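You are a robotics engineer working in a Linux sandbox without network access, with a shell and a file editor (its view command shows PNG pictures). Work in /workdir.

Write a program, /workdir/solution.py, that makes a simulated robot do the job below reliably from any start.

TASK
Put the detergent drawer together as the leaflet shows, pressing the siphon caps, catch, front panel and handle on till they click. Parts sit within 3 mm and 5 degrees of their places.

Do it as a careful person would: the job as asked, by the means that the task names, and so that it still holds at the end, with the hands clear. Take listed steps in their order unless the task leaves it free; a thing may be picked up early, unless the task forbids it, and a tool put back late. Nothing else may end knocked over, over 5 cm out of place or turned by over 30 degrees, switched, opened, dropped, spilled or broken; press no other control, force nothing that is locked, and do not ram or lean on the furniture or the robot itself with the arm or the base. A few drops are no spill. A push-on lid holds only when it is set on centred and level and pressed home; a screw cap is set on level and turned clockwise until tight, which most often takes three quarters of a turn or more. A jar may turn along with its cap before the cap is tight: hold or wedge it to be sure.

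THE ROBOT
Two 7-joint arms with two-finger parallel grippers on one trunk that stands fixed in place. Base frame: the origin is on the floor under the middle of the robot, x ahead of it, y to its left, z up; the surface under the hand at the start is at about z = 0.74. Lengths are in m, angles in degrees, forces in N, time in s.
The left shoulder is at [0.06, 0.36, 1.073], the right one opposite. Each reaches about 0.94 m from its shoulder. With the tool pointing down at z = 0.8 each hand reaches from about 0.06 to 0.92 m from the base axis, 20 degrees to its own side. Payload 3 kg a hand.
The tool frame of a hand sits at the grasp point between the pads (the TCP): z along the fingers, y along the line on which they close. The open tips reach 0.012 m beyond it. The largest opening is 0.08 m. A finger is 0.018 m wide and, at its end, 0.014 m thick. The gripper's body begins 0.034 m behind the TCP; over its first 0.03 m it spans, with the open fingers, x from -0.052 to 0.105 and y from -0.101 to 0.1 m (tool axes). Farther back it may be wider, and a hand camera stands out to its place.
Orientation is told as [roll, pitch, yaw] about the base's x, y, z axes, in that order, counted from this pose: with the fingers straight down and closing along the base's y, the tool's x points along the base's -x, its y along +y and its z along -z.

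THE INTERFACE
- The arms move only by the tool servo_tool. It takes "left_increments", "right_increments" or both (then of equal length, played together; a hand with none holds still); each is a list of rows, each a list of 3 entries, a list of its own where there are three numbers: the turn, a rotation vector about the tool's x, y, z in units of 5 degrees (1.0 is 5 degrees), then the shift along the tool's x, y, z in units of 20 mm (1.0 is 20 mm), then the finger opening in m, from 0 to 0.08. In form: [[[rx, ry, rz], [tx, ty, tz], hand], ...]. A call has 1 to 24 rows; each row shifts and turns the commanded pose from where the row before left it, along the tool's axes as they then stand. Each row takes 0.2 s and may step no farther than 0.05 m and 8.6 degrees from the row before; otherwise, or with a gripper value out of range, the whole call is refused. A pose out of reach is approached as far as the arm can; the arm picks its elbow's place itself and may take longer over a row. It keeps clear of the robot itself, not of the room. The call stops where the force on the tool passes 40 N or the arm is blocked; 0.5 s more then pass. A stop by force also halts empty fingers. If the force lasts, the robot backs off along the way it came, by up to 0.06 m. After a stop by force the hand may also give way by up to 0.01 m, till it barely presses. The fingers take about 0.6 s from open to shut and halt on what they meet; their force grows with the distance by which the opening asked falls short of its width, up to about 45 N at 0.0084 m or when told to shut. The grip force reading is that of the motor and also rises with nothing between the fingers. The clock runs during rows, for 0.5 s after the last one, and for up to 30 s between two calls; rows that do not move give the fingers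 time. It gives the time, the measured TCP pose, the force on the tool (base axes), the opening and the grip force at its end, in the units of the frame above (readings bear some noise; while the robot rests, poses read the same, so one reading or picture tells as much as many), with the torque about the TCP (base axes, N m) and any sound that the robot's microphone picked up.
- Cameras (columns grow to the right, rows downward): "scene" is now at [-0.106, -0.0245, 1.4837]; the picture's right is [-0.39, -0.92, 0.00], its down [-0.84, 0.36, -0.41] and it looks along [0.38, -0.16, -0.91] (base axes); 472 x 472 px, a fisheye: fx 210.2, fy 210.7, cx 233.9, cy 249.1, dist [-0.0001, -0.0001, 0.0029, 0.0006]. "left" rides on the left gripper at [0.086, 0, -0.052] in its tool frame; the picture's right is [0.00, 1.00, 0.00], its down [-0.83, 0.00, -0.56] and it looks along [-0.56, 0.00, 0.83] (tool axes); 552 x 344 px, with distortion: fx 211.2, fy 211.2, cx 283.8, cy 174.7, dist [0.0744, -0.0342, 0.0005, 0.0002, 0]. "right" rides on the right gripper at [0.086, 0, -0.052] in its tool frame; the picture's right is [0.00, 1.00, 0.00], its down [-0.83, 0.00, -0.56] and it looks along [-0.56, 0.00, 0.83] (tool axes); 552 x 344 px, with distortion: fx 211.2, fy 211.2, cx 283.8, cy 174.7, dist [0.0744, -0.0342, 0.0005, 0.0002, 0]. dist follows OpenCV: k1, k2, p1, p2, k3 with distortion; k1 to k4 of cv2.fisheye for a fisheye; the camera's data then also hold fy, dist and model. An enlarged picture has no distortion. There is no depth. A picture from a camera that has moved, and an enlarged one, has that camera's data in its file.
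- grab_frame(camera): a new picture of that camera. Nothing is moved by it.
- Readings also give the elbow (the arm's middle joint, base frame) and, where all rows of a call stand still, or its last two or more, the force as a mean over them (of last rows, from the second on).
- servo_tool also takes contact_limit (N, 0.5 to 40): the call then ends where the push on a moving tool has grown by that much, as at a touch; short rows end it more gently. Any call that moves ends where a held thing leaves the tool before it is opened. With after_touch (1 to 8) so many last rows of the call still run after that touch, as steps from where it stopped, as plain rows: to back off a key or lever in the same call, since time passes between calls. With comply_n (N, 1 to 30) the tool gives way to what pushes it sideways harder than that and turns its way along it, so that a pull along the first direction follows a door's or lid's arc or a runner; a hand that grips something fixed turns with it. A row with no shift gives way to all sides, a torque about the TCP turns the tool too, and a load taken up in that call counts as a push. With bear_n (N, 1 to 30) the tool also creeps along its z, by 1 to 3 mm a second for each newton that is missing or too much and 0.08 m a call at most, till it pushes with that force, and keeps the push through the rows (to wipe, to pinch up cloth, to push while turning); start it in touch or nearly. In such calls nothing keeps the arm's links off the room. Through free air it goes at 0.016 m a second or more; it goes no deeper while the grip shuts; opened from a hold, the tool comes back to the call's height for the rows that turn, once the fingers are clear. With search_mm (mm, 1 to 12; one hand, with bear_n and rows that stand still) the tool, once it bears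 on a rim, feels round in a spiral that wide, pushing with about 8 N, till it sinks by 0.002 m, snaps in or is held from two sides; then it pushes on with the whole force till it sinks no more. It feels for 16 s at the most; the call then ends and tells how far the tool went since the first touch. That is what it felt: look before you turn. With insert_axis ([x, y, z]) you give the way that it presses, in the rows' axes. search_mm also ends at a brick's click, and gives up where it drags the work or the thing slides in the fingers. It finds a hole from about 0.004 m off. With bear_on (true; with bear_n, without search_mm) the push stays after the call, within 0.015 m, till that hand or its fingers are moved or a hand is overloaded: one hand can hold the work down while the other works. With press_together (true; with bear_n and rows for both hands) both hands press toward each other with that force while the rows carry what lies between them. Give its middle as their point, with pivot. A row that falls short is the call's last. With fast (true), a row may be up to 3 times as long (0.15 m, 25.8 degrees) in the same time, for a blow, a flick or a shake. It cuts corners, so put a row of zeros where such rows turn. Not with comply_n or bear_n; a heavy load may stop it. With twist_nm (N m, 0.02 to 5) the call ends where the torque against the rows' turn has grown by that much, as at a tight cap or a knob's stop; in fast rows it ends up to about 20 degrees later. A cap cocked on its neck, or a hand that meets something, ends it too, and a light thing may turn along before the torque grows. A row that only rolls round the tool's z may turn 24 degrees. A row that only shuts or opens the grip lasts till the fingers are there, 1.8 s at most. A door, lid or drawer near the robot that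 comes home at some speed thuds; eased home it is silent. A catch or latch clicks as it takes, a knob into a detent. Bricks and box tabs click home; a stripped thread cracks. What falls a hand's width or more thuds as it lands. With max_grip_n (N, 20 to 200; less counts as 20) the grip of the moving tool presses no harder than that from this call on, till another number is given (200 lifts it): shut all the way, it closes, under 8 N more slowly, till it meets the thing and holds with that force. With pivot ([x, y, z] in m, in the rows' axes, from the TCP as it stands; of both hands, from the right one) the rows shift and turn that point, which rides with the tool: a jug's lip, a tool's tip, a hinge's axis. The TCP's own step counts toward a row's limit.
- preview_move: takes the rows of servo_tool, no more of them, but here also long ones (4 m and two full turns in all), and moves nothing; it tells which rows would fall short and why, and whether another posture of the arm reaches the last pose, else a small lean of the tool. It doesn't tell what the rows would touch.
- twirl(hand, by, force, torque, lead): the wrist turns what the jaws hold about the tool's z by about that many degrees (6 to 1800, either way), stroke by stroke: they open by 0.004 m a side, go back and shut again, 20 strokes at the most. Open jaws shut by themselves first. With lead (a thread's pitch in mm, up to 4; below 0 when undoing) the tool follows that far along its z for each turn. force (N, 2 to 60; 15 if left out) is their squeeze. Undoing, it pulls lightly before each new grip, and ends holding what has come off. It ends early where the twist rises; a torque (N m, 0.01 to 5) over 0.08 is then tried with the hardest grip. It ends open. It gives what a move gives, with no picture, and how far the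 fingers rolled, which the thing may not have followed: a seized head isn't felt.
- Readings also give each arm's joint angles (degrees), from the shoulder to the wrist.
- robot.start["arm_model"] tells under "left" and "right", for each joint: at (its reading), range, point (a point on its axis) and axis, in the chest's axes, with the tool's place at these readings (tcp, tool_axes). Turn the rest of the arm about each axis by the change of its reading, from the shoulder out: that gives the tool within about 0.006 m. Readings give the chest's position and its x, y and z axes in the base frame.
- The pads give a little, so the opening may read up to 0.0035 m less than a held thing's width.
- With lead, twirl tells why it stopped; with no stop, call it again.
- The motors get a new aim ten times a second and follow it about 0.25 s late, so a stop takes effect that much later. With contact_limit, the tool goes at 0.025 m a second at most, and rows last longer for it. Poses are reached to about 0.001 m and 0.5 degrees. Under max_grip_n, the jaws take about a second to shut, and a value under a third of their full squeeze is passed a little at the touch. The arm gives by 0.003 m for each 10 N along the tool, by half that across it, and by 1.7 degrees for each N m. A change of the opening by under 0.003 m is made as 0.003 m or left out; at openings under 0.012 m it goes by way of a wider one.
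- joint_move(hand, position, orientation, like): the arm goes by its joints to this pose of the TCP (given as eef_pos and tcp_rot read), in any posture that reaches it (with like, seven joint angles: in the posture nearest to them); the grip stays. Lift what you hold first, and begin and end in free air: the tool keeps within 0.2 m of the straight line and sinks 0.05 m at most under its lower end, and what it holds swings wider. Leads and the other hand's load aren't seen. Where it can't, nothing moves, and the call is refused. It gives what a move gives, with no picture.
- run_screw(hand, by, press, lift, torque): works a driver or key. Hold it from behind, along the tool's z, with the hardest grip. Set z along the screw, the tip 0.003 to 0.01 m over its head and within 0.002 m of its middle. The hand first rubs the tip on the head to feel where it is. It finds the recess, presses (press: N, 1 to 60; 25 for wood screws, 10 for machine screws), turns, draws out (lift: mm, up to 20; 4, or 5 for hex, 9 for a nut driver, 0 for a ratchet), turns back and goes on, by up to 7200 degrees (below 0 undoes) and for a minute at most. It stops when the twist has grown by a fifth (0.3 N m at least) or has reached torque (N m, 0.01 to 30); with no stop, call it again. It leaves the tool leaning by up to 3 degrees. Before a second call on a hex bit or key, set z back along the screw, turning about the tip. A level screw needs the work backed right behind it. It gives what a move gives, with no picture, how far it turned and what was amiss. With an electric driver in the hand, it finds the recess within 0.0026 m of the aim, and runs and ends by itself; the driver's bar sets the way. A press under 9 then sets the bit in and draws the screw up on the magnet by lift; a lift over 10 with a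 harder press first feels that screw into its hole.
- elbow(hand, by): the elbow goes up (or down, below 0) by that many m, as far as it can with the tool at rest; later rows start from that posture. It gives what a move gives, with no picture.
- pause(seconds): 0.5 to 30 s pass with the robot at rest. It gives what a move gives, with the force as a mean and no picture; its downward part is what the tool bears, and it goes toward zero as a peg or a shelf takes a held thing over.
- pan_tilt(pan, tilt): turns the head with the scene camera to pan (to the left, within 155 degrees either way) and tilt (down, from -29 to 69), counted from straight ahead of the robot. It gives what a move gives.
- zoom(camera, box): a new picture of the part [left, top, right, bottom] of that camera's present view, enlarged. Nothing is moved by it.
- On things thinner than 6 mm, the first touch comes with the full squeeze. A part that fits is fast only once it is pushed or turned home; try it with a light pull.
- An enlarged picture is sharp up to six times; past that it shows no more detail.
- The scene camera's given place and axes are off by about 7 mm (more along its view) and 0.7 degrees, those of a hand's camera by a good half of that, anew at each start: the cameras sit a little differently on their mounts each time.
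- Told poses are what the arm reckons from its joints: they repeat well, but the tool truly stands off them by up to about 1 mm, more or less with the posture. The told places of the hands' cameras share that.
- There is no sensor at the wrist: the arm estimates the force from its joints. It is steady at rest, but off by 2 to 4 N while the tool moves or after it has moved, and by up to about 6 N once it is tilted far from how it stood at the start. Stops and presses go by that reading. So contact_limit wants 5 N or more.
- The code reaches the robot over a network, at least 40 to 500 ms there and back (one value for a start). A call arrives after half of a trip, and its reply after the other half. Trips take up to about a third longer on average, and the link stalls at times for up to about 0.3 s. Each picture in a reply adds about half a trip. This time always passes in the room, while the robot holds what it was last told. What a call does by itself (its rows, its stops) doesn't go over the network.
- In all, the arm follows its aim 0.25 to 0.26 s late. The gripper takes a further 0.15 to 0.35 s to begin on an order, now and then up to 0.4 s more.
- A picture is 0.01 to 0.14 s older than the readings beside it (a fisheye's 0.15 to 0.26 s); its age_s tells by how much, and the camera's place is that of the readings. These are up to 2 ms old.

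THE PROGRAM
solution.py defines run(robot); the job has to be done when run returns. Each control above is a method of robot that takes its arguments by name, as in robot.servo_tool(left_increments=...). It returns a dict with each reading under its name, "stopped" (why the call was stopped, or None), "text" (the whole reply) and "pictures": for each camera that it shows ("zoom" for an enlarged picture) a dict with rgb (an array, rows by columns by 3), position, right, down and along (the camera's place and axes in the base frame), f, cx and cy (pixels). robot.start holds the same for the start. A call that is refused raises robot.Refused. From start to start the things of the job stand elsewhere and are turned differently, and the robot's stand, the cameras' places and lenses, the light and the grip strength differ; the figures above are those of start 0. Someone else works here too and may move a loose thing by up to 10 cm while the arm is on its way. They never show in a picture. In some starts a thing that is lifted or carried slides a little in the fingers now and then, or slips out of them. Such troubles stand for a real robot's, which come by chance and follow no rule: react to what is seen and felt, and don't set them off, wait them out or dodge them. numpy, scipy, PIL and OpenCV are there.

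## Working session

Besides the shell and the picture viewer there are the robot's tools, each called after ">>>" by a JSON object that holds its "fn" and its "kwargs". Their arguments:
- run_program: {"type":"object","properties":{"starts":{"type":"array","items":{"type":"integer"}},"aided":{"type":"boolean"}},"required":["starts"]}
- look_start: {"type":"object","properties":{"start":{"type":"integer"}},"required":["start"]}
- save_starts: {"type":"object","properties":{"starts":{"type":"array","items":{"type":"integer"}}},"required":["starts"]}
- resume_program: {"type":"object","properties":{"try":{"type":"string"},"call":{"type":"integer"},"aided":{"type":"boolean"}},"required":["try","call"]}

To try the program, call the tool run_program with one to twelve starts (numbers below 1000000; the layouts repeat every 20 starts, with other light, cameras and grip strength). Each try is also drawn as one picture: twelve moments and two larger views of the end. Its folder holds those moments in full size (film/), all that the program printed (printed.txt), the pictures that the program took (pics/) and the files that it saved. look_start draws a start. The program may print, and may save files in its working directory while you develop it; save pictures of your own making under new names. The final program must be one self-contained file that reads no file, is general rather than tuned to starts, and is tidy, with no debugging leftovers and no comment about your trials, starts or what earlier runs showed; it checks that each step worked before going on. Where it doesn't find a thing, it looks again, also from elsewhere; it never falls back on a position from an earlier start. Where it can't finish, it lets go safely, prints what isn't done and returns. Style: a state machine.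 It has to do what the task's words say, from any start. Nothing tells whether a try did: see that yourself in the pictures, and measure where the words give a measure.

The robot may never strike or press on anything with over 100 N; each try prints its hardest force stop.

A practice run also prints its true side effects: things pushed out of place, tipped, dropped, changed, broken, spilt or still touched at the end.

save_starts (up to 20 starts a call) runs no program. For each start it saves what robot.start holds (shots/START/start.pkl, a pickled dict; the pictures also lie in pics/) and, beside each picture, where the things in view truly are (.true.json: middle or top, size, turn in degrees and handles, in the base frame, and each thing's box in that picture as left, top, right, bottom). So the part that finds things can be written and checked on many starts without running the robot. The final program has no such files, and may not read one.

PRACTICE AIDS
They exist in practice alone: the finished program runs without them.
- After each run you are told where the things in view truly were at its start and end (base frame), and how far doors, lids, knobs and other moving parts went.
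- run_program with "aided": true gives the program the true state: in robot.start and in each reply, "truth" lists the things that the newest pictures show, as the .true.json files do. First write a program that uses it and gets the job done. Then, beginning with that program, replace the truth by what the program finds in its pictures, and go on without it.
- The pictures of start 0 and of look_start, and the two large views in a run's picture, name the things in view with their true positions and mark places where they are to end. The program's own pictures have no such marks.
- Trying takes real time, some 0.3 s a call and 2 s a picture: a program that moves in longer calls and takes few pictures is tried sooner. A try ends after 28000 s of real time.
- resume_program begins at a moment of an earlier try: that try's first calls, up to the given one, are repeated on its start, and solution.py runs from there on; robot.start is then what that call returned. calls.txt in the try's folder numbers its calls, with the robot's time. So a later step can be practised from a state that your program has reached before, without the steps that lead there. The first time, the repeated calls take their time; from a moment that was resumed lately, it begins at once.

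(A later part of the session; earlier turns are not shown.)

```bash
cd /workdir && ls -la . src dev && wc -l src/*
```

```text
.:
total 152
drwxr-xr-x  8 agent agent   4096 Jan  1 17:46 .
drwxr-xr-x 22 root  root    4096 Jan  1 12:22 ..
drwxr-xr-x  5 agent agent   4096 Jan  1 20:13 dev
drwxr-xr-x  2 agent agent   4096 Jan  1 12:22 pics
drwxr-xr-x 71 agent agent   4096 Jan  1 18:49 runs
drwxr-xr-x 22 agent agent   4096 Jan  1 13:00 shots
-rw-r--r--  1 agent agent 117506 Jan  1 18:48 solution.py
drwxr-xr-x  2 agent agent   4096 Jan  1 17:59 src
drwxr-xr-x  3 agent agent   4096 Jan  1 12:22 start0

dev:
total 156
drwxr-xr-x 5 agent agent 4096 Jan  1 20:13 .
drwxr-xr-x 8 agent agent 4096 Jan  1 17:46 ..
-rw-r--r-- 1 agent agent  298 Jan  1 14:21 build.py
-rw-r--r-- 1 agent agent 2821 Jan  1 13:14 cal0.py
-rw-r--r-- 1 agent agent  637 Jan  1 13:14 cal1.pkl
-rw-r--r-- 1 agent agent 1533 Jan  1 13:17 cal1.py
-rw-r--r-- 1 agent agent 2010 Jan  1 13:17 cal2.pkl
-rw-r--r-- 1 agent agent 1274 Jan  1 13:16 core.py
-rw-r--r-- 1 agent agent  329 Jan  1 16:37 ed.py
-rw-r--r-- 1 agent agent 4168 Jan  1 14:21 exp1.py
-rw-r--r-- 1 agent agent 1973 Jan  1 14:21 exp1_data.py
-rw-r--r-- 1 agent agent 1147 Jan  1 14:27 exp2.py
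-rw-r--r-- 1 agent agent 1084 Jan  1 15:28 exp3.py
-rw-r--r-- 1 agent agent  963 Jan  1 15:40 exp4.py
-rw-r--r-- 1 agent agent 1232 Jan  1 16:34 exp5.py
-rw-r--r-- 1 agent agent 1009 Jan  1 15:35 fake.py
-rw-r--r-- 1 agent agent 1419 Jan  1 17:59 inject.py
-rw-r--r-- 1 agent agent 7286 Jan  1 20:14 log.py
-rw-r--r-- 1 agent agent 2329 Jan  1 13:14 meas.py
-rw-r--r-- 1 agent agent  725 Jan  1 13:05 mont.py
-rw-r--r-- 1 agent agent 1780 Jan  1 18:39 replay.py
-rw-r--r-- 1 agent agent 2671 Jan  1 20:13 resume.py
-rw-r--r-- 1 agent agent   31 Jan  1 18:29 resume_at.txt
-rw-r--r-- 1 agent agent  728 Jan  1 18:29 resume_test.py
drwxr-xr-x 2 agent agent 4096 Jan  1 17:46 src_016
drwxr-xr-x 2 agent agent 4096 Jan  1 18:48 src_019
-rw-r--r-- 1 agent agent 1300 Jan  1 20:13 summ.py
-rw-r--r-- 1 agent agent 3682 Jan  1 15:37 survey_cal.pkl
-rw-r--r-- 1 agent agent 1731 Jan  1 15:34 t_cal.py
-rw-r--r-- 1 agent agent 1104 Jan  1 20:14 t_case.py
-rw-r--r-- 1 agent agent 2136 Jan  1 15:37 t_find.py
-rw-r--r-- 1 agent agent 2369 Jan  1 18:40 t_lost.py
-rw-r--r-- 1 agent agent 2422 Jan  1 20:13 t_plan.py
-rw-r--r-- 1 agent agent 1622 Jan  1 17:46 t_search.py
-rw-r--r-- 1 agent agent 1534 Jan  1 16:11 t_world.py
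drwxr-xr-x 2 agent agent 4096 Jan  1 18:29 worlds
-rw-r--r-- 1 agent agent 2866 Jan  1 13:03 xlib.py

src:
total 148
drwxr-xr-x 2 agent agent  4096 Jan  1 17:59 .
drwxr-xr-x 8 agent agent  4096 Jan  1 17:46 ..
-rw-r--r-- 1 agent agent   775 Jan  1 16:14 00_head.py
-rw-r--r-- 1 agent agent  6533 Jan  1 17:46 10_geometry.py
-rw-r--r-- 1 agent agent  5619 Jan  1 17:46 20_parts.py
-rw-r--r-- 1 agent agent  5311 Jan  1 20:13 25_kinds.py
-rw-r--r-- 1 agent agent 15591 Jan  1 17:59 30_views.py
-rw-r--r-- 1 agent agent  9109 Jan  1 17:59 35_finding.py
-rw-r--r-- 1 agent agent  6766 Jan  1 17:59 37_search.py
-rw-r--r-- 1 agent agent 13398 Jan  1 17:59 40_arms.py
-rw-r--r-- 1 agent agent  8776 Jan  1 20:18 50_world.py
-rw-r--r-- 1 agent agent 25596 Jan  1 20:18 60_planner.py
-rw-r--r-- 1 agent agent 20026 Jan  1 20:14 70_job.py
    23 src/00_head.py
   159 src/10_geometry.py
   129 src/20_parts.py
    87 src/25_kinds.py
   298 src/30_views.py
   164 src/35_finding.py
   106 src/37_search.py
   254 src/40_arms.py
   170 src/50_world.py
   411 src/60_planner.py
   434 src/70_job.py
  2235 total
Panel needs the wall trick (jams on wall top at 48).
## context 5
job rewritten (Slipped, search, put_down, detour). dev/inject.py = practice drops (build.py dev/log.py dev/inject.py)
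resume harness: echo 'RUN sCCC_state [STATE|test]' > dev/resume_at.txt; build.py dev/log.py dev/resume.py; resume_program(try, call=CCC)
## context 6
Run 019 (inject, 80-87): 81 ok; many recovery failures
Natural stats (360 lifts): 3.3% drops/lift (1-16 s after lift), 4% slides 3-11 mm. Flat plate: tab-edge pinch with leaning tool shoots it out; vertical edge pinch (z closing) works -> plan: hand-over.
```

```bash
cd /workdir && cat src/70_job.py
```

```text
# ---------------------------------------------------------------- the job

# Points of view for a survey, for the left hand (mirrored for the right): position, yaw and pitch.
STATIONS = [((0.62, 0.22, 1.08), 0, 25), ((0.70, 0.28, 1.08), -70, 15),
            ((0.58, 0.42, 1.02), 20, 25), ((0.44, 0.2, 1.04), 0, 15),
            ((0.74, 0.4, 1.0), -20, 10), ((0.5, 0.3, 1.14), -45, 20)]
# Sideways offsets (mm) that are tried in turn when a part meets a rim instead of going in.
RETRIES = [(0, 0), (0, 0), (0.9, 0.5), (-0.9, -0.5), (0.9, -0.5), (-0.9, 0.5), (1.8, 0), (-1.8, 0), (0, 1.2), (0, -1.2)]
MOST_VISITS, MOST_SURVEYS = 14, 6       # for each step of the leaflet


class Job:
    """The state machine. Each state is a method that returns the next one."""

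    def __init__(self, robot):
        self.rig, self.world = Rig(robot), World()
        self.planner, self.visits = Planner(self.rig, self.world), collections.Counter()
        self.move, self.calibrated, self.jams, self.clicks = None, False, 0, 0

    def run(self, state):
        while state:
            self.visits[state, self.step] += 1
            if self.visits[state, self.step] > (MOST_SURVEYS if state == self.survey else MOST_VISITS):
                state = self.give_up
            try:
                state = state()
            except Slipped:
                state = self.dropped
            except self.rig.robot.Refused as refusal:
                print("Refused:", refusal)
                state = None if state == self.give_up else self.survey

    @property
    def step(self):
        return next((step for step in self.world.steps if not step.done), None)

    @property
    def moved(self):
        """The step whose part the present move takes; None if it takes the shell."""
        return next((step for step in self.world.steps if step.part is self.move.body), None)

    @property
    def missing(self):
        """A step whose part is missing and can still be searched for, or None."""
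        return next((step for step in self.world.steps if step.part is None and step.places), None)

    @property
    def needs_click(self):
        return self.step.kind.bite > 0 and self.rig.clicks == self.clicks

    # ---- shared actions

    def rise(self, arm):
        """Goes straight up till the hand is well clear of everything."""
        arm.glide(raised(arm.aim, max(0.0, 0.06 - self.planner.headroom(arm, arm.aim))))

    def travel(self, arm, goal):
        """Goes to the goal through free air, after sending the other arm away if it is in the way.
        Returns why it was stopped, or None."""
        other = self.rig.other(arm)
        if arm.drift() > 40:
            self.rise(arm)
            arm.unfold(arm.aim)
        if goal is not arm.parking and self.planner.crowds(arm, self.planner.route(arm, goal)):
            self.travel(other, other.parking)
        stopped = arm.play(self.planner.route(arm, goal))
        if stopped == "fell short" and self.planner.headroom(arm, arm.pose) > -0.01:
            arm.unfold(arm.parking)
            stopped = arm.play(self.planner.route(arm, goal))
        if not stopped and arm.drift() > 20:
            self.rig.call("elbow", hand=arm.name, by=0.3)
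        return stopped

    def close_on(self, move):
        """Goes in and shuts the fingers. Returns whether they hold something of the right width."""
        arm = move.arm
        arm.opening = move.opening
        arm.home_in(move.tool(0.045))
        if arm.lower(move.tool(), 8, 5 * MM) > 2.5 * MM:
            return False
        arm.grip(0)
        return max(SHUT, move.width - 7 * MM) < arm.width < move.width + 4 * MM

    def release(self):
        """Opens the fingers and draws them clear."""
        arm = self.move.arm
        arm.load = None
        arm.grip(self.move.opening)
        arm.glide(backed(arm.aim, HOVER), 0.015)

    def lay_down(self, goal, rest):
        """Lowers the held part from above its goal till it touches, and lets go. It then comes to rest."""
        arm, part = self.move.arm, self.move.body
        arm.lower(raised(goal, -1.5 * MM) @ inv(part.local), 6)
        part.carrier, part.local = None, rest
        self.moved.put(part)
        self.release()

    def look_round(self, target, arms, distances, elevations, views=()):
        """Adds a view of the target by each of the arms in turn, each from a side that is new to it."""
        views = list(views)
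        for arm in arms:
            sides = [unit((view.told[:3, 3] - target)[:2]) for view in views if view.lens is arm.lens]

            def fault(eye):
                alike = (unit((eye - target)[:2]) @ side for side in sides)
                return 6 * np.linalg.norm(eye - target) + 2 * max(alike, default=0)
            arm.opening = OPEN
            post = self.planner.vantage(arm, target, distances, elevations, fault, alone=True)
            if post is not None and not self.travel(arm, post):
                views.append(arm.look())
        return views

    def observe(self, arm, target, part):
        """An enlarged view of the part from across the holding hand's own view, by the other hand; or none."""
        other, own = self.rig.other(arm), unit((apply(arm.pose, CAMERA_IN_TOOL) - target)[:2])
        points = apply(part.pose, part.shape.points[::max(1, len(part.shape.points) // 40)])
        screens = [arm.hand()] + self.world.leaflet

        def fault(eye):
            hidden = np.any([screen.hides(points, eye) for screen in screens], 0).mean()
            return 3 * (unit((eye - target)[:2]) @ own) ** 2 + 4 * hidden + 3 * np.linalg.norm(eye - target)
        other.opening = OPEN
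        post = self.planner.vantage(other, target, (0.3, 0.38, 0.46, 0.56), (18, 26, 36), fault)
        if post is None or (post is not other.aim and self.travel(other, post)):
            return []
        return [other.look(np.vstack([part.corners(), target + box(*[(-0.05, 0.05)] * 2, (-0.07, 0))]))]

    def measure_in_hand(self, views):
        """Fits the held part to the views, allowing for more and more slip. Returns whether it was seen."""
        arm, part = self.move.arm, self.move.body
        start, found = part.pose, [(0.2, part.pose)]
        for slip, swing in ((1.5, 2), (5, 12), (10, 30)):
            part.pose = start
            score = fit(part, views, slide_in(arm.pose, part, slip, swing), self.world.known())
            found.append((score - 0.01 * slip, part.pose))
        score, part.pose = max(found, key=lambda entry: entry[0])
        return score > 0.2

    def press_down(self, arm, limits):
        """Presses harder and harder till a click is heard."""
        for limit in limits:
            if self.needs_click:
                arm.lower(raised(arm.aim, -0.018), limit, 1.5 * MM)

    def withdraw(self):
        for arm in self.rig.arms:
            arm.opening = OPEN
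            self.travel(arm, arm.parking)

    # ---- states: finding things

    def survey(self):
        """Looks over the table from above, from more and more places till everything is found."""
        views = []
        for position, yaw, pitch in STATIONS:
            for arm in self.rig.arms:
                arm.opening = arm.opening if arm.load else OPEN
                self.travel(arm, tool_pose(np.multiply(position, (1, arm.side, 1)), yaw * arm.side, pitch))
            for arm in self.rig.arms:
                views.append(arm.look())
                views[-1].hidden_by += [Body(a.load.shape, a.load.pose) for a in self.rig.arms if a.load]
                if len(views) <= 2 and not self.calibrated:
                    views[-1].learn_cast()
            if len(views) % 4 == 0 and self.world.find_fixtures(views):
                self.world.settle(views, [] if self.calibrated else [arm.lens for arm in self.rig.arms])
                if not self.calibrated:
                    self.world.take_stock(views)
                    if not self.calibrate(views):
                        return self.survey
                if self.world.take_stock(views) or len(views) == 2 * len(STATIONS):
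                    return self.carry if any(arm.load for arm in self.rig.arms) else self.plan
        return self.survey

    def calibrate(self, views):
        """Adds close views of the shell from different sides and fits the lenses. Returns whether all agree."""
        left, right = self.rig.arms
        close = self.look_round(self.world.shell.centre(), (left, left, right, right), (0.24, 0.3, 0.38), (40, 60))
        self.calibrated = min(self.world.settle(views + close, [left.lens, right.lens])) > 0.22
        if not self.calibrated:
            left.lens.error, right.lens.error = np.zeros((2, 7))
        return self.calibrated

    def dropped(self):
        """The part has left the fingers."""
        self.world.lose(self.moved)
        self.move.arm.load = None
        self.rise(self.move.arm)
        return self.search

    def search(self):
        """Looks for a missing part from close by and from all sides."""
        step = self.missing
        place = np.r_[step.places[0].centre()[:2], TABLE + 0.02]
        near = min(self.rig.arms, key=lambda arm: arm.distance_to(place))
        views = self.look_round(place, [near] * 4, (0.24, 0.3, 0.38), (50, 70))
        if not views or not self.world.confirm(views, place):
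            return self.survey
        del step.places[0]
        return self.plan if self.world.find(step, views, place) else self.survey

    # ---- states: taking and carrying

    def plan(self):
        if self.step is None:
            return self.finish
        if self.missing:
            return self.search
        if self.step.part is None:
            return self.survey
        if self.step.part.carrier is self.world.shell and not self.step.askew:
            return self.push
        self.move, self.jams = self.planner.plan(self.step), 0
        return self.survey if self.move is None else self.approach if self.move.width else self.drag

    def approach(self):
        """Hovers over the thing and looks whether it is where it was thought to be."""
        move, world, step = self.move, self.world, self.moved
        move.arm.opening = OPEN
        if self.travel(move.arm, move.tool(HOVER)):
            return self.survey
        before, view = move.tool(), move.arm.look()
        fixture = move.body.carrier if step else world.shell
        if fixture and not world.sight(fixture, [view]):
            return self.survey
        if step and not world.examine(step, view):
            world.lose(step)
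            return self.search
        if step and step.doubtful and len(step.views) < 3:
            step.views = self.look_round(move.body.centre(), [move.arm] * 2, (0.22, 0.3), (45, 60), step.views)
            return self.plan
        distance, angle = gap(before, move.tool())
        unmoved = distance < 0.012 and angle < 14
        roomy = has_room(move.tool(), move.opening, world.obstacles(), self.planner.limits.margin - 1.5 * MM)
        return self.grasp if unmoved and roomy else self.plan

    def grasp(self):
        if self.close_on(self.move):
            return self.lift if self.moved else self.slide
        self.release()
        return self.approach

    def slide(self):
        """Slides the shell over the table to where the hands can work on it."""
        arm, shell = self.move.arm, self.world.shell
        hold, start = inv(shell.pose) @ arm.aim, shell.pose
        yaw, way = heading(inv(start) @ self.move.goal), (self.move.goal - start)[:3, 3]
        count = int(max(np.linalg.norm(way) / 0.008, abs(yaw) / 3)) + 1
        arm.play([shift(*way * s) @ start @ turn("z", yaw * s) @ hold for s in np.arange(1, count + 1) / count])
        there = arm.pose @ inv(hold)
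        shell.pose = on_table(*there[:2, 3], heading(there))
        self.release()
        return self.plan if self.world.sight(shell, [arm.look()]) else self.survey

    def drag(self):
        """Draws a part out into the open under the shut fingertips."""
        move, arm = self.move, self.move.arm
        arm.opening = 0.0
        if not self.travel(arm, move.tool(HOVER)):
            arm.lower(move.tool(-0.015), 6, 5 * MM)
            arm.glide(move.goal @ inv(move.body.pose) @ arm.aim, 0.008, bear_n=6)
            arm.aim, move.body.pose = arm.pose, move.goal
            arm.glide(raised(arm.aim, HOVER), 0.015)
        self.world.lose(self.moved)
        return self.search

    def lift(self):
        move, arm, part = self.move, self.move.arm, self.move.body
        local = move.ease @ inv(arm.pose) @ part.pose
        part.carrier, part.local = arm, shift(y=-(local @ move.hold)[1, 3]) @ local
        arm.load, self.clicks, self.moved.pushes, self.moved.askew = part, self.rig.clicks, 0, False
        if arm.glide(raised(arm.aim, 0.04), 0.008):
            self.world.lose(self.moved)
            self.release()
            return self.search
        return self.carry

    def carry(self):
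        """Brings the part to just above its goal."""
        move, rise = self.move, 0.0 if self.move.then else 0.035
        goal = self.world.shell.pose @ move.rest if move.goal is None else move.goal
        if move.goal is None:
            rise = max(rise, max(body.corners()[:, 2].max() for body in self.world.drawer()) + 9 * MM - goal[2, 3])
        if move.then:
            self.travel(move.then.arm, move.then.arm.parking)
        if self.travel(move.arm, raised(goal, rise) @ inv(move.body.local)):
            return self.survey
        return self.align if move.goal is None else self.hand_over if move.then else self.set_down

    def hand_over(self):
        """The other hand takes the part from the one that holds it out."""
        giver, part = self.move.arm, self.move.body
        take = replace(self.move.then, body=part)
        own = giver.look(part.corners())
        take.arm.opening = OPEN
        if not self.measure_in_hand([own]) or take.arm.glide(take.tool(2 * HOVER)) or take.arm.glide(take.tool(HOVER)):
            return self.put_down
        self.measure_in_hand([own, take.arm.look()])
        giver.load = None
        if clearance(hand_body(take.tool(), take.opening), [giver.hand()]) < 4 * MM or not self.close_on(take):
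            take.arm.grip(take.opening)
            take.arm.glide(take.tool(2 * HOVER))
            giver.load = part
            return self.put_down
        part.ride(None)
        giver.grip(self.move.opening)
        giver.glide(giver.aim @ shift(z=-HOVER), 0.015)
        self.travel(giver, giver.parking)
        self.move = take
        return self.lift

    def set_down(self):
        """Puts the part on the table, to be taken again in another way."""
        move, arm, part = self.move, self.move.arm, self.move.body
        self.measure_in_hand([arm.look(part.corners())])
        if not has_room(move.goal @ inv(part.local), move.opening, self.world.obstacles(), 0.0, 3 * MM):
            return self.put_down
        arm.home_in(raised(move.goal, 0.025) @ inv(part.local))
        self.lay_down(move.goal, move.rest)
        return self.plan

    def put_down(self):
        """Puts down a part that sits badly in the fingers, just as it hangs."""
        arm, step, goal = self.move.arm, self.moved, self.planner.open_spot(self.move.arm)
        self.travel(arm, raised(goal, 0.05) @ inv(step.part.local))
        self.lay_down(raised(goal, -0.02), goal)
        self.world.lose(step)
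        return self.search

    # ---- states: seating

    def align(self):
        """Measures the shell and the held part together, with both hands' cameras."""
        arm, part, world = self.move.arm, self.move.body, self.world
        whole, bodies, before = arm.look(), world.known() + [part], part.local
        if not world.sight(world.shell, [whole], [part]):
            return self.survey
        seated = Body(part.shape, world.shell.pose @ self.move.rest)
        views = [arm.look(np.vstack([part.corners(), seated.corners()]))]
        for view in self.observe(arm, part.centre(), part):
            if pin(view, world.shell, spread(1.5, 1.5, 0.2, 0.3), bodies) > 0.22:
                views.append(view)
        if not self.measure_in_hand(views):
            self.jams += 1
            return self.align if self.jams % 2 else self.put_down
        whole.play = views[0].play = 0.2
        adjust({world.shell: spread(1, 0.4, 0.05, 0.5), part: slide_in(arm.pose, part, 1, 1)}, [whole] + views, bodies)
        if not (move := self.planner.reseating(self.step, self.move)):
            return self.put_down
        self.move, (distance, angle) = move, gap(inv(before), inv(part.local))
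        return self.insert if distance < 6 * MM and angle < 5 else self.carry

    def insert(self):
        """Lowers the part into its guides, and lifts it again if it meets a rim."""
        move, arm, kind, shell = self.move, self.move.arm, self.step.kind, self.world.shell
        offset = shell.pose[:3, :2] @ RETRIES[self.jams % len(RETRIES)] * MM
        goal = way = shift(*offset) @ shell.pose @ move.rest @ inv(move.body.local)
        arm.home_in(raised(goal, arm.aim[2, 3] - goal[2, 3]))
        for back, height in kind.detour:
            way = shift(*shell.pose[:3, 1] * back * MM) @ goal
            if arm.lower(raised(way, height * MM), 8) > 1.5 * MM:
                break
        depth = move.early or -2.5 * MM
        height = arm.lower(raised(way, depth), 8) + depth
        if height < max(kind.bite * MM, move.early + 2.5 * MM):
            return self.let_go if move.early else self.press
        self.jams += 1
        arm.glide(raised(arm.aim, kind.entry * MM + 8 * MM - height), 0.008)
        return self.carry

    def press(self):
        self.press_down(self.move.arm, (20, 31))
        return self.let_go

    def let_go(self):
        part = self.move.body
        part.carrier, part.local = self.world.shell, self.move.rest
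        self.release()
        return self.push if self.needs_click else self.check

    def check(self):
        """Looks whether the part sits in its place."""
        arm, step, world = self.move.arm, self.step, self.world
        arm.grip(OPEN)
        view = arm.look()
        if not world.sight(world.shell, [view]):
            return self.survey
        seen = Body(step.part.shape, step.part.pose)
        score = fit(seen, [view], spread(0.7, 0.7, 0.7, 1), world.known(but=[step.part]))
        distance, angle = gap(seen.pose, step.part.pose)
        step.done = score > 0.25 and distance < 3 * MM and angle < 4
        return self.plan

    def push(self):
        """Presses the part home with the shut fingertips, and feels whether it stands as high as it should."""
        step, kind = self.step, self.step.kind
        if not (move := self.planner.pushing(step)):
            return self.give_up
        arm, goal = move.arm, move.tool()
        goal[:3, 3] = apply(step.part.pose, np.array(kind.crown) * MM) - goal[:3, 2] * TIP
        arm.opening = 0.0
        if self.travel(arm, raised(goal, 0.05)) or arm.home_in(raised(goal, 0.05)):
            return self.survey
        if arm.lower(raised(goal, -6 * MM), 8) > 3 * MM:
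            self.press_down(arm, (20, 31, 38))
        level = abs(arm.pose[2, 3] - goal[2, 3]) < 3 * MM
        arm.glide(raised(arm.aim, HOVER), 0.015)
        step.pushes += 1
        step.done = level and (not self.needs_click or step.pushes > 1)
        if not step.done:
            self.world.lose(step)
        return self.plan

    # ---- states: the end

    def finish(self):
        self.withdraw()
        print("The drawer is put together.")

    def give_up(self):
        """Puts down what a hand holds, withdraws and tells what is not done."""
        print("Not done:", ", ".join(step.name for step in self.world.steps if not step.done))
        if self.move and self.move.arm.load:
            with contextlib.suppress(Slipped):
                self.put_down()
            self.move.arm.load = None
        self.withdraw()


def run(robot):
    job = Job(robot)
    job.run(job.survey)
```

```bash
cd /workdir && cat src/00_head.py src/10_geometry.py src/20_parts.py src/25_kinds.py
```

```text
"""Assembles the detergent drawer with two arms, guided by the hand cameras.

Every part is modelled as a union of convex pieces. Parts are found by colour and outline, and
measured by fitting the model's edges to enlarged pictures; the same fit calibrates the cameras.
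A state machine then takes the leaflet's steps in order and checks each before going on.
Lengths are in m (models in mm), angles in degrees unless a name says otherwise.
"""
import collections
import contextlib
import functools
import itertools
import re
from dataclasses import dataclass, field, replace

import cv2
import numpy as np
from scipy.linalg import block_diag
from scipy.spatial import ConvexHull
from scipy.spatial.transform import Rotation

MM = 0.001
HANDS = ("left", "right")
TABLE = 0.74


# ---------------------------------------------------------------- poses and shapes

def shift(x=0.0, y=0.0, z=0.0):
    pose = np.eye(4)
    pose[:3, 3] = x, y, z
    return pose


def turn(axis, degrees):
    pose = np.eye(4)
    i, j = {"x": (1, 2), "y": (2, 0), "z": (0, 1)}[axis]
    cos, sin = np.cos(np.radians(degrees)), np.sin(np.radians(degrees))
    pose[i, i], pose[i, j], pose[j, i], pose[j, j] = cos, -sin, sin, cos
    return pose


def twist(step):
    """The pose made by a shift (m) and a rotation vector (radians)."""
    pose = shift(*step[:3])
    pose[:3, :3] = cv2.Rodrigues(np.array(step[3:6], float))[0]
    return pose


def untwist(pose):
    return np.r_[pose[:3, 3], Rotation.from_matrix(pose[:3, :3]).as_rotvec()]


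def inv(pose):
    back = np.eye(4)
    back[:3, :3] = pose[:3, :3].T
    back[:3, 3] = -pose[:3, :3].T @ pose[:3, 3]
    return back


def apply(pose, points):
    return np.asarray(points) @ pose[:3, :3].T + pose[:3, 3]


def gap(a, b):
    """Distance and angle between two poses."""
    cos = (np.trace(a[:3, :3].T @ b[:3, :3]) - 1) / 2
    return np.linalg.norm(a[:3, 3] - b[:3, 3]), np.degrees(np.arccos(np.clip(cos, -1, 1)))


def heading(pose):
    return np.degrees(np.arctan2(pose[1, 0], pose[0, 0]))


def raised(pose, by):
    return shift(z=by) @ pose


def lean_of(pose):
    """The angle between a pose's z axis and the vertical, whichever way it points."""
    return np.degrees(np.arccos(min(1.0, abs(pose[2, 2]))))


def on_table(x, y, yaw):
    return shift(x, y, TABLE) @ turn("z", yaw)


def unit(vectors):
    return vectors / (np.linalg.norm(vectors, axis=-1, keepdims=True) + 1e-12)


def box(x, y, z):
    return np.array(list(itertools.product(x, y, z)), float)


def prism(outline, axis, ends):
    """An outline in the two other axes, drawn out along the given one."""
    return np.array([np.insert(np.array(p, float), "xyz".index(axis), e) for p in outline for e in ends])


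def mirrored(half):
    return list(half) + [(-a, b) for a, b in half]


def round_piece(rings, x=0.0, y=0.0, sides=20):
    """An upright body of revolution through the given (radius, height) rings."""
    angles = np.arange(sides) * 2 * np.pi / sides
    return np.array([(x + r * np.cos(a), y + r * np.sin(a), z) for r, z in rings for a in angles])


def both(piece, axis):
    """A piece and its mirror image."""
    return [piece, piece * np.where(np.arange(3) == "xyz".index(axis), -1, 1)]


class Shape:
    """A union of convex pieces (corners in mm), with sample points along its outer edges."""

    def __init__(self, pieces, colour=None, step=2.0, unsure=()):
        self.colour = colour
        self.pieces = [np.asarray(p) * MM for p in list(pieces) + list(unsure)]
        self.hulls = hulls = [ConvexHull(p) for p in self.pieces]
        planes = [np.unique(h.equations.round(7), axis=0) for h in hulls]
        self.planes = np.vstack(planes)
        self.first = np.cumsum([0] + [len(p) for p in planes[:-1]])
        self.corners = np.vstack(self.pieces)
        self.low, self.high = self.corners.min(0), self.corners.max(0)
        self.middle = (self.low + self.high) / 2
        self.radius = np.linalg.norm(self.corners - self.middle, axis=1).max()
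        self.step = step * MM
        edges = np.vstack([self._edge_samples(h) for h in hulls[:len(pieces)]])
        self.outline = edges[:, :3]
        point, _, one, two = np.split(edges, 4, axis=1)
        outer = np.ones(len(edges), bool)
        for a, b in ((one, two), (two, one)):
            inward = unit(a * (a * b).sum(1, keepdims=True) - b)
            outer &= self.distance(point + (a + inward) * 0.1 * MM) > 0
            outer &= self.distance(point + (0.1 * b - 0.05 * a) * MM) > 0
        self.points, self.tangents, self.one, self.two = np.split(edges[outer], 4, axis=1)
        self.sharp = (self.one * self.two).sum(1) < 0.6

    def _edge_samples(self, hull):
        rows = []
        for i, (corners, neighbours) in enumerate(zip(hull.simplices, hull.neighbors)):
            for k, j in enumerate(neighbours):
                one, two = hull.equations[i, :3], hull.equations[j, :3]
                if j > i and one @ two < 0.9995:
                    a, b = hull.points[np.delete(corners, k)]
                    count = max(1, round(np.linalg.norm(b - a) / self.step))
                    rows += [np.r_[a + (b - a) * (n + 0.5) / count, unit(b - a), one, two] for n in range(count)]
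        return np.array(rows)

    def distance(self, points):
        """A lower bound of each point's distance from the shape; below zero inside it."""
        heights = points @ self.planes[:, :3].T + self.planes[:, 3]
        return np.maximum.reduceat(heights, self.first, axis=1).min(1)

    def blocks(self, points, eye, margin=0.0):
        """How far along the way from each point to the eye the shape, grown by the margin, ends; 0 if it is missed."""
        share = np.zeros(len(points))
        rays = unit(points - eye)
        toward = self.middle - eye
        near = np.linalg.norm(toward - rays * (rays @ toward)[:, None], axis=1) < self.radius + 2 * abs(margin)
        if near.any():
            planes = self.planes.astype(np.float32)
            here = points[near].astype(np.float32) @ planes[:, :3].T + (planes[:, 3] - np.float32(margin))
            slope = (planes[:, :3] @ eye + planes[:, 3] - margin).astype(np.float32) - here
            slope[np.abs(slope) < 1e-9] = 1e-9
            crossing = -here / slope
            enter = np.maximum(np.maximum.reduceat(np.where(slope < 0, crossing, 0), self.first, axis=1), 0)
            leave = np.minimum(np.minimum.reduceat(np.where(slope > 0, crossing, 1), self.first, axis=1), 1)
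            share[near] = np.where(enter < leave, leave, 0).max(1)
        return share

    def surface(self, count, random):
        """About so many points spread over the outer faces, their normals and the area that each stands for."""
        triangles = np.vstack([hull.points[hull.simplices] for hull in self.hulls])
        normals = np.vstack([hull.equations[:, :3] for hull in self.hulls])
        areas = np.linalg.norm(np.cross(*(triangles[:, 1:] - triangles[:, :1]).transpose(1, 0, 2)), axis=1).cumsum() / 2
        index = np.searchsorted(areas, (np.arange(count) + 0.5) * areas[-1] / count)
        points = (random.dirichlet((1, 1, 1), count)[:, :, None] * triangles[index]).sum(1)
        outer = self.distance(points + 0.1 * MM * normals[index]) > 0
        return points[outer], normals[index][outer], areas[-1] / count


# ---------------------------------------------------------------- the parts

# Colours as (log red/green, log blue/green), counted from white.
WHITE, MAT, WOOD = (0.0, 0.0), (-0.23, -0.15), (0.22, -0.32)
BLUE, TEAL, PURPLE = (-0.6, 0.38), (-0.8, 0.0), (0.22, 0.47)
COLOURS = (WHITE, MAT, WOOD, BLUE, TEAL, PURPLE)


def slot_ribs(depth_axis, depth, low, high, at=0.0):
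    """Two upright ribs with a flared 4 mm slot between them."""
    half = [(2, low), (5, low), (5, high), (4, high), (2, high - 5)]
    return [prism([(at + side * a, z) for a, z in half], depth_axis, depth) for side in (-1, 1)]


def grip_tab(base, low, high):
    return mirrored([(base, low), (base - 2.3, high - 4), (base - 3.7, high - 1.2), (base - 6.8, high)])


def shell_shape():
    pieces = [box((-77, 77), (-107, 107), (0, 4))]
    pieces += both(box((77, 80), (-105, 105), (0, 50)), "x") + both(box((-75, 75), (107, 110), (0, 50)), "y")
    corner = prism([(75, 107), (77, 105), (80, 105), (79.5, 107.3), (77.3, 109.5), (75, 110)], "z", (0, 50))
    pieces += [p for c in both(corner, "x") for p in both(c, "y")]
    pieces += both(box((80, 83.4), (-90, 107), (30, 34)), "x")
    for side in (-1, 1):
        pieces += slot_ribs("y", (side * 101, side * 107), 4, 48, at=12)
        pieces += slot_ribs("x", (side * 71, side * 77), 4, 48)
        pieces.append(box((side * 50 - 2, side * 50 + 2), (-114, -110), (4, 42)))
        head = mirrored([(7, 4), (7, 38), (4, 44)])
        pieces.append(prism([(side * 50 + a, z) for a, z in head], "y", (-116.6, -113.8)))
        pieces.append(box((side * 16.2 - 36.1, side * 16.2 - 33.9), (103, 107), (20, 48)))
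    for y in (70, -55):
        pieces += [round_piece([(8.5, 4), (8.5, 6)], 45, y, 12), round_piece([(5, 6), (5, 27), (3.5, 31)], 45, y, 12)]
    return Shape(pieces, WHITE, 3.0)


def plate_pieces(half, tab):
    body = mirrored([(half - 3, 0), (half, 4), (half, 43.5), (half - 1.5, 45)])
    return [prism(body, "y", (-1.5, 1.5)), prism(grip_tab(tab, 45, 62), "y", (-1.5, 1.5))]


def panel_shape():
    pieces = [prism(mirrored([(91, 0), (93.8, 1.2), (95, 4), (95, 53)]), "y", (-3.5, 3.5))]
    pieces += both(prism([(39.5, 53), (95, 53), (95, 72), (93.8, 74.8), (91, 76), (39.5, 76)], "y", (-3.5, 3.5)), "x")
    for channel in ((39.3, 47.4), (52.6, 60.7)):
        pieces += both(box(channel, (3.5, 10.6), (0, 42)), "x")
    pieces += both(box((39.3, 60.7), (3.5, 10.6), (42, 45.5)), "x")
    return Shape(pieces, WHITE, 3.0)


def insert_shape():
    top = mirrored([(19, -52), (31, -40), (31, 40), (19, 52)])
    pieces = [prism(top, "z", (39, 42)), prism(grip_tab(19.5, 42, 60), "x", (-2, 2))]
    return Shape(pieces + both(box((26.8, 30), (-32, 32), (0, 39)), "x"), PURPLE)


def handle_shape():
    pieces = [box((-46, 46), (12, 14.5), (0, 28)), box((-46, 46), (1.5, 4), (0, 28)), box((-39, 39), (4, 12), (5, 28))]
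    pieces += [box((-33, 33), (-14.5, -10.5), (18, 26))] + both(box((37, 41), (-6.5, 1.5), (18, 26)), "x")
    for bend in ([(33, -14.5), (36, -13.9), (38.7, -12.2), (35.8, -9.3), (33, -10.5)],
                 [(38.7, -12.2), (40.4, -9.5), (41, -6.5), (37, -6.5), (35.8, -9.3)]):
        pieces += both(prism(bend, "z", (18, 26)), "x")
    return Shape(pieces, WHITE)


def catch_shape():
    leg = prism([(3.6, 0), (8, 0), (8, 17), (2, 17), (2, 3.5)], "x", (-14, 14))
    ridge = prism([(-4, 27), (4, 27), (0, 31)], "x", (-8, 8))
    return Shape(both(leg, "y") + [box((-14, 14), (-8, 8), (17, 27)), ridge], TEAL, 1.2)


def holder_shape():
    jaws = []
    for x, y, half, inner, high in ((-58, -55, 24, 2, 24), (57.5, -55, 23, 2, 24), (0, 0, 75, 2, 24), (0, 55, 83, 4, 34)):
        for a, b in itertools.product((-1, 1), repeat=2):
            jaws.append(box((x + a * half - 6, x + a * half + 6), (y + b * inner, y + b * (inner + 5)), (10, high)))
    return Shape([box((-115, 115), (-80, 80), (0, 10))], WOOD, 4.0, unsure=jaws)


SHAPES = {
    "shell": shell_shape(),
    "holder": holder_shape(),
    "leaflet": Shape([prism([(0, 0), (130, 265), (193, 0)], "y", (-210, 210))], WHITE, 8.0),
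    "long divider": Shape(plate_pieces(106.5, 21) + slot_ribs("y", (-6.5, 6.5), 0, 44), WHITE, 3.0),
    "short divider": Shape(plate_pieces(31, 17), WHITE),
    "flap": Shape(plate_pieces(43, 21.5), BLUE),
    "cap": Shape([round_piece([(8, 0), (8, 29)], sides=28), round_piece([(10.5, 29), (10.5, 33)], sides=28)], BLUE, 1.5),
    "insert": insert_shape(),
    "catch": catch_shape(),
    "panel": panel_shape(),
    "handle": handle_shape(),
}


class Body:
    """A shape at a pose. It may ride on a carrier (a body or an arm), whose moves it then follows."""

    def __init__(self, shape, local, carrier=None):
        self.shape, self.local, self.carrier = shape, local, carrier

    @property
    def pose(self):
        return self.local if self.carrier is None else self.carrier.pose @ self.local

    @pose.setter
    def pose(self, pose):
        self.local = pose if self.carrier is None else inv(self.carrier.pose) @ pose

    def ride(self, carrier):
        pose, self.carrier = self.pose, carrier
        self.pose = pose

    def centre(self):
        return apply(self.pose, self.shape.middle)

    def corners(self):
        return apply(self.pose, self.shape.corners)

    def blocks(self, points, eye, margin=0.0):
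        back = inv(self.pose)
        return self.shape.blocks(apply(back, points), apply(back, eye), margin)

    def hides(self, points, eye, margin=-0.15 * MM):
        return self.blocks(points, eye, margin) > 0

    def distance(self, points):
        return self.shape.distance(apply(inv(self.pose), points))


@dataclass(eq=False)
class Kind:
    """What is known of one kind of part. Lengths are in mm."""
    shape: Shape
    grips: list                 # (middle of the pads, axis of closing, width); the first is the plain one, for seating
    turns: tuple = (0, 180)     # yaws that leave it looking the same
    rests: list = ()            # the attitudes it rests in on the table, each with the yaws to try
    stand: np.ndarray = None    # a plate's place in the holder
    entry: float = 0.0          # how far above its seat it first meets the drawer
    loose: float = 0.0          # how far above its seat it may be let go
    bite: float = 0.0           # for a part that clicks: below this height it is in its guides
    detour: tuple = ()          # (backward offset, height) points that it passes on its way down
    crown: tuple = ()           # where fingertips can press it home

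    @property
    def is_plate(self):
        return self.stand is not None

    def lying(self):
        """The attitudes in which it rests on a side."""
        return [rest @ turn("z", spin) for rest, _ in self.rests if lean_of(rest) > 45 for spin in self.turns]

    def nearest(self, pose, to):
        """Of the poses in which the part looks the same, the one that is turned the least from the other."""
        return min((pose @ turn("z", spin) for spin in self.turns), key=lambda same: gap(same, to)[1])

    def distinct(self, bodies, count):
        """The first so many of the bodies that differ clearly from each other."""
        kept = []
        for body in bodies:
            alike = (np.linalg.norm(body.centre() - other.centre()) < 0.25 * self.shape.radius
                     and gap(self.nearest(body.pose, other.pose), other.pose)[1] < 30 for other in kept)
            if len(kept) < count and not any(alike):
                kept.append(body)
        return kept


def rests(*attitudes):
    return [(turn(axis, degrees), np.arange(0, span, 15)) for axis, degrees, span in attitudes]


def plate_kind(name, stand, entry, half, depth, across):
    grips = [((0, 0, z), "y", 3) for z in (depth, 57)] + [((0, 0, 31), "z", 62), ((half - 7, 0, 22), "y", 3)]
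    grips += [((x, 0, z), "y", 3) for x in (half - 9, 0.55 * half) for z in (7, 38)]
    grips += [((x, 0, 22.5), "z", 45) for x in across] or [((0, 0, z), "x", 2 * half) for z in (14, 33)]
    return Kind(SHAPES[name], grips, rests=rests(("x", 90, 360)), stand=stand, entry=entry, loose=26, crown=(0, 0, 62))


SHELL = Kind(SHAPES["shell"], turns=(0,),
             grips=[((x, y, 45), "x", 3) for x in (-78.5, 78.5) for y in (-80, -35, 35, 80)]
             + [((x, y, 45), "y", 3) for x, y in ((-22, -108.5), (-6, 108.5), (50, 108.5))])
KINDS = {
    "long divider": plate_kind("long divider", shift(0, 0, 0.01), 46, 106.5, 55, (33, 60, 90)),
    "flap": plate_kind("flap", shift(-0.058, -0.055, 0.01), 62, 43, 51, (33,)),
    "short divider": plate_kind("short divider", shift(0.0575, -0.055, 0.01), 62, 31, 51, ()),
    "cap": Kind(SHAPES["cap"], [((0, 0, 27.5), "x", 21), ((0, 0, 12), "x", 16), ((0, 0, 16.5), "z", 33)],
                tuple(range(0, 360, 30)), rests(("x", 0, 1), ("x", 85, 360), ("x", 180, 1)),
                entry=24, loose=12, bite=17, crown=(0, 0, 33)),
    "insert": Kind(SHAPES["insert"], [((0, 0, 54.5), "x", 4), ((0, 0, 54.5), "y", 38), ((0, 0, 57.5), "y", 36), ((0, 0, 24), "x", 60),
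                                      ((0, 30, 36), "x", 62), ((28.4, 0, 7), "x", 3), ((28.4, 0, 20), "y", 64), ((0, 44, 40.5), "z", 3)],
                   rests=rests(("x", 0, 180), ("y", 88.5, 360)), entry=46, loose=20, crown=(0, 0, 60)),
    "catch": Kind(SHAPES["catch"], [((0, 0, 20), "y", 16), ((0, 0, 22), "x", 28), ((0, 0, 12), "y", 16), ((0, 0, 15.5), "z", 31)],
                  rests=rests(("x", 0, 180), ("x", 90, 360), ("y", 90, 360)), entry=17, loose=8, bite=12, crown=(0, 0, 31)),
    "panel": Kind(SHAPES["panel"], [((0, 0, 46.5), "y", 7), ((0, 0, 26.5), "z", 53), ((0, 0, 7), "y", 7)]
                  + [((side * 67.25, 0, 66), "x", 55.5) for side in (-1, 1)]
                  + [((side * x, 0, z), "y", 7) for side in (-1, 1) for x, z in ((52, 69), (86, 69), (86, 9))],
                  (0,), rests(("x", 90, 360), ("x", -90, 360)), stand=shift(0, 0.055, 0.01), entry=48, loose=28, bite=34,
                  detour=((-2, 52), (-2, 45), (2, 45), (2, 44.5), (1, 38)), crown=(0, 0, 53)),
    "handle": Kind(SHAPES["handle"], [((x, 0, 20), "y", 29) for x in (0, -25, 25)] + [((x, 0, 13), "yz", 39) for x in (-25, 25)]
                   + [((x, 8, z), axis, width) for x in (0, -32, 32) for z, axis, width in ((14, "z", 28), (7, "y", 13))],
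                   (0,), rests(("x", 0, 360), ("x", -90, 360), ("x", 180, 360)), entry=28, loose=12, bite=20, crown=(0, 8, 28)),
}

# The leaflet's steps, each with the part's seat in the frame of the shell, whose front is toward -y.
LEAFLET = [
    ("long divider", shift(0.012, 0, 0.004) @ turn("z", 90)),
    ("flap", shift(-0.03325, 0, 0.004)),
    ("short divider", shift(0.04525, 0, 0.004)),
    ("cap", shift(0.045, 0.07, 0.007)),
    ("cap", shift(0.045, -0.055, 0.007)),
    ("insert", shift(0.04525, -0.05425, 0.004)),
    ("catch", shift(-0.035, 0.1085, 0.033)),
    ("panel", shift(0, -0.12125, 0.002)),
    ("handle", shift(0, -0.12925, 0.05)),
]
```

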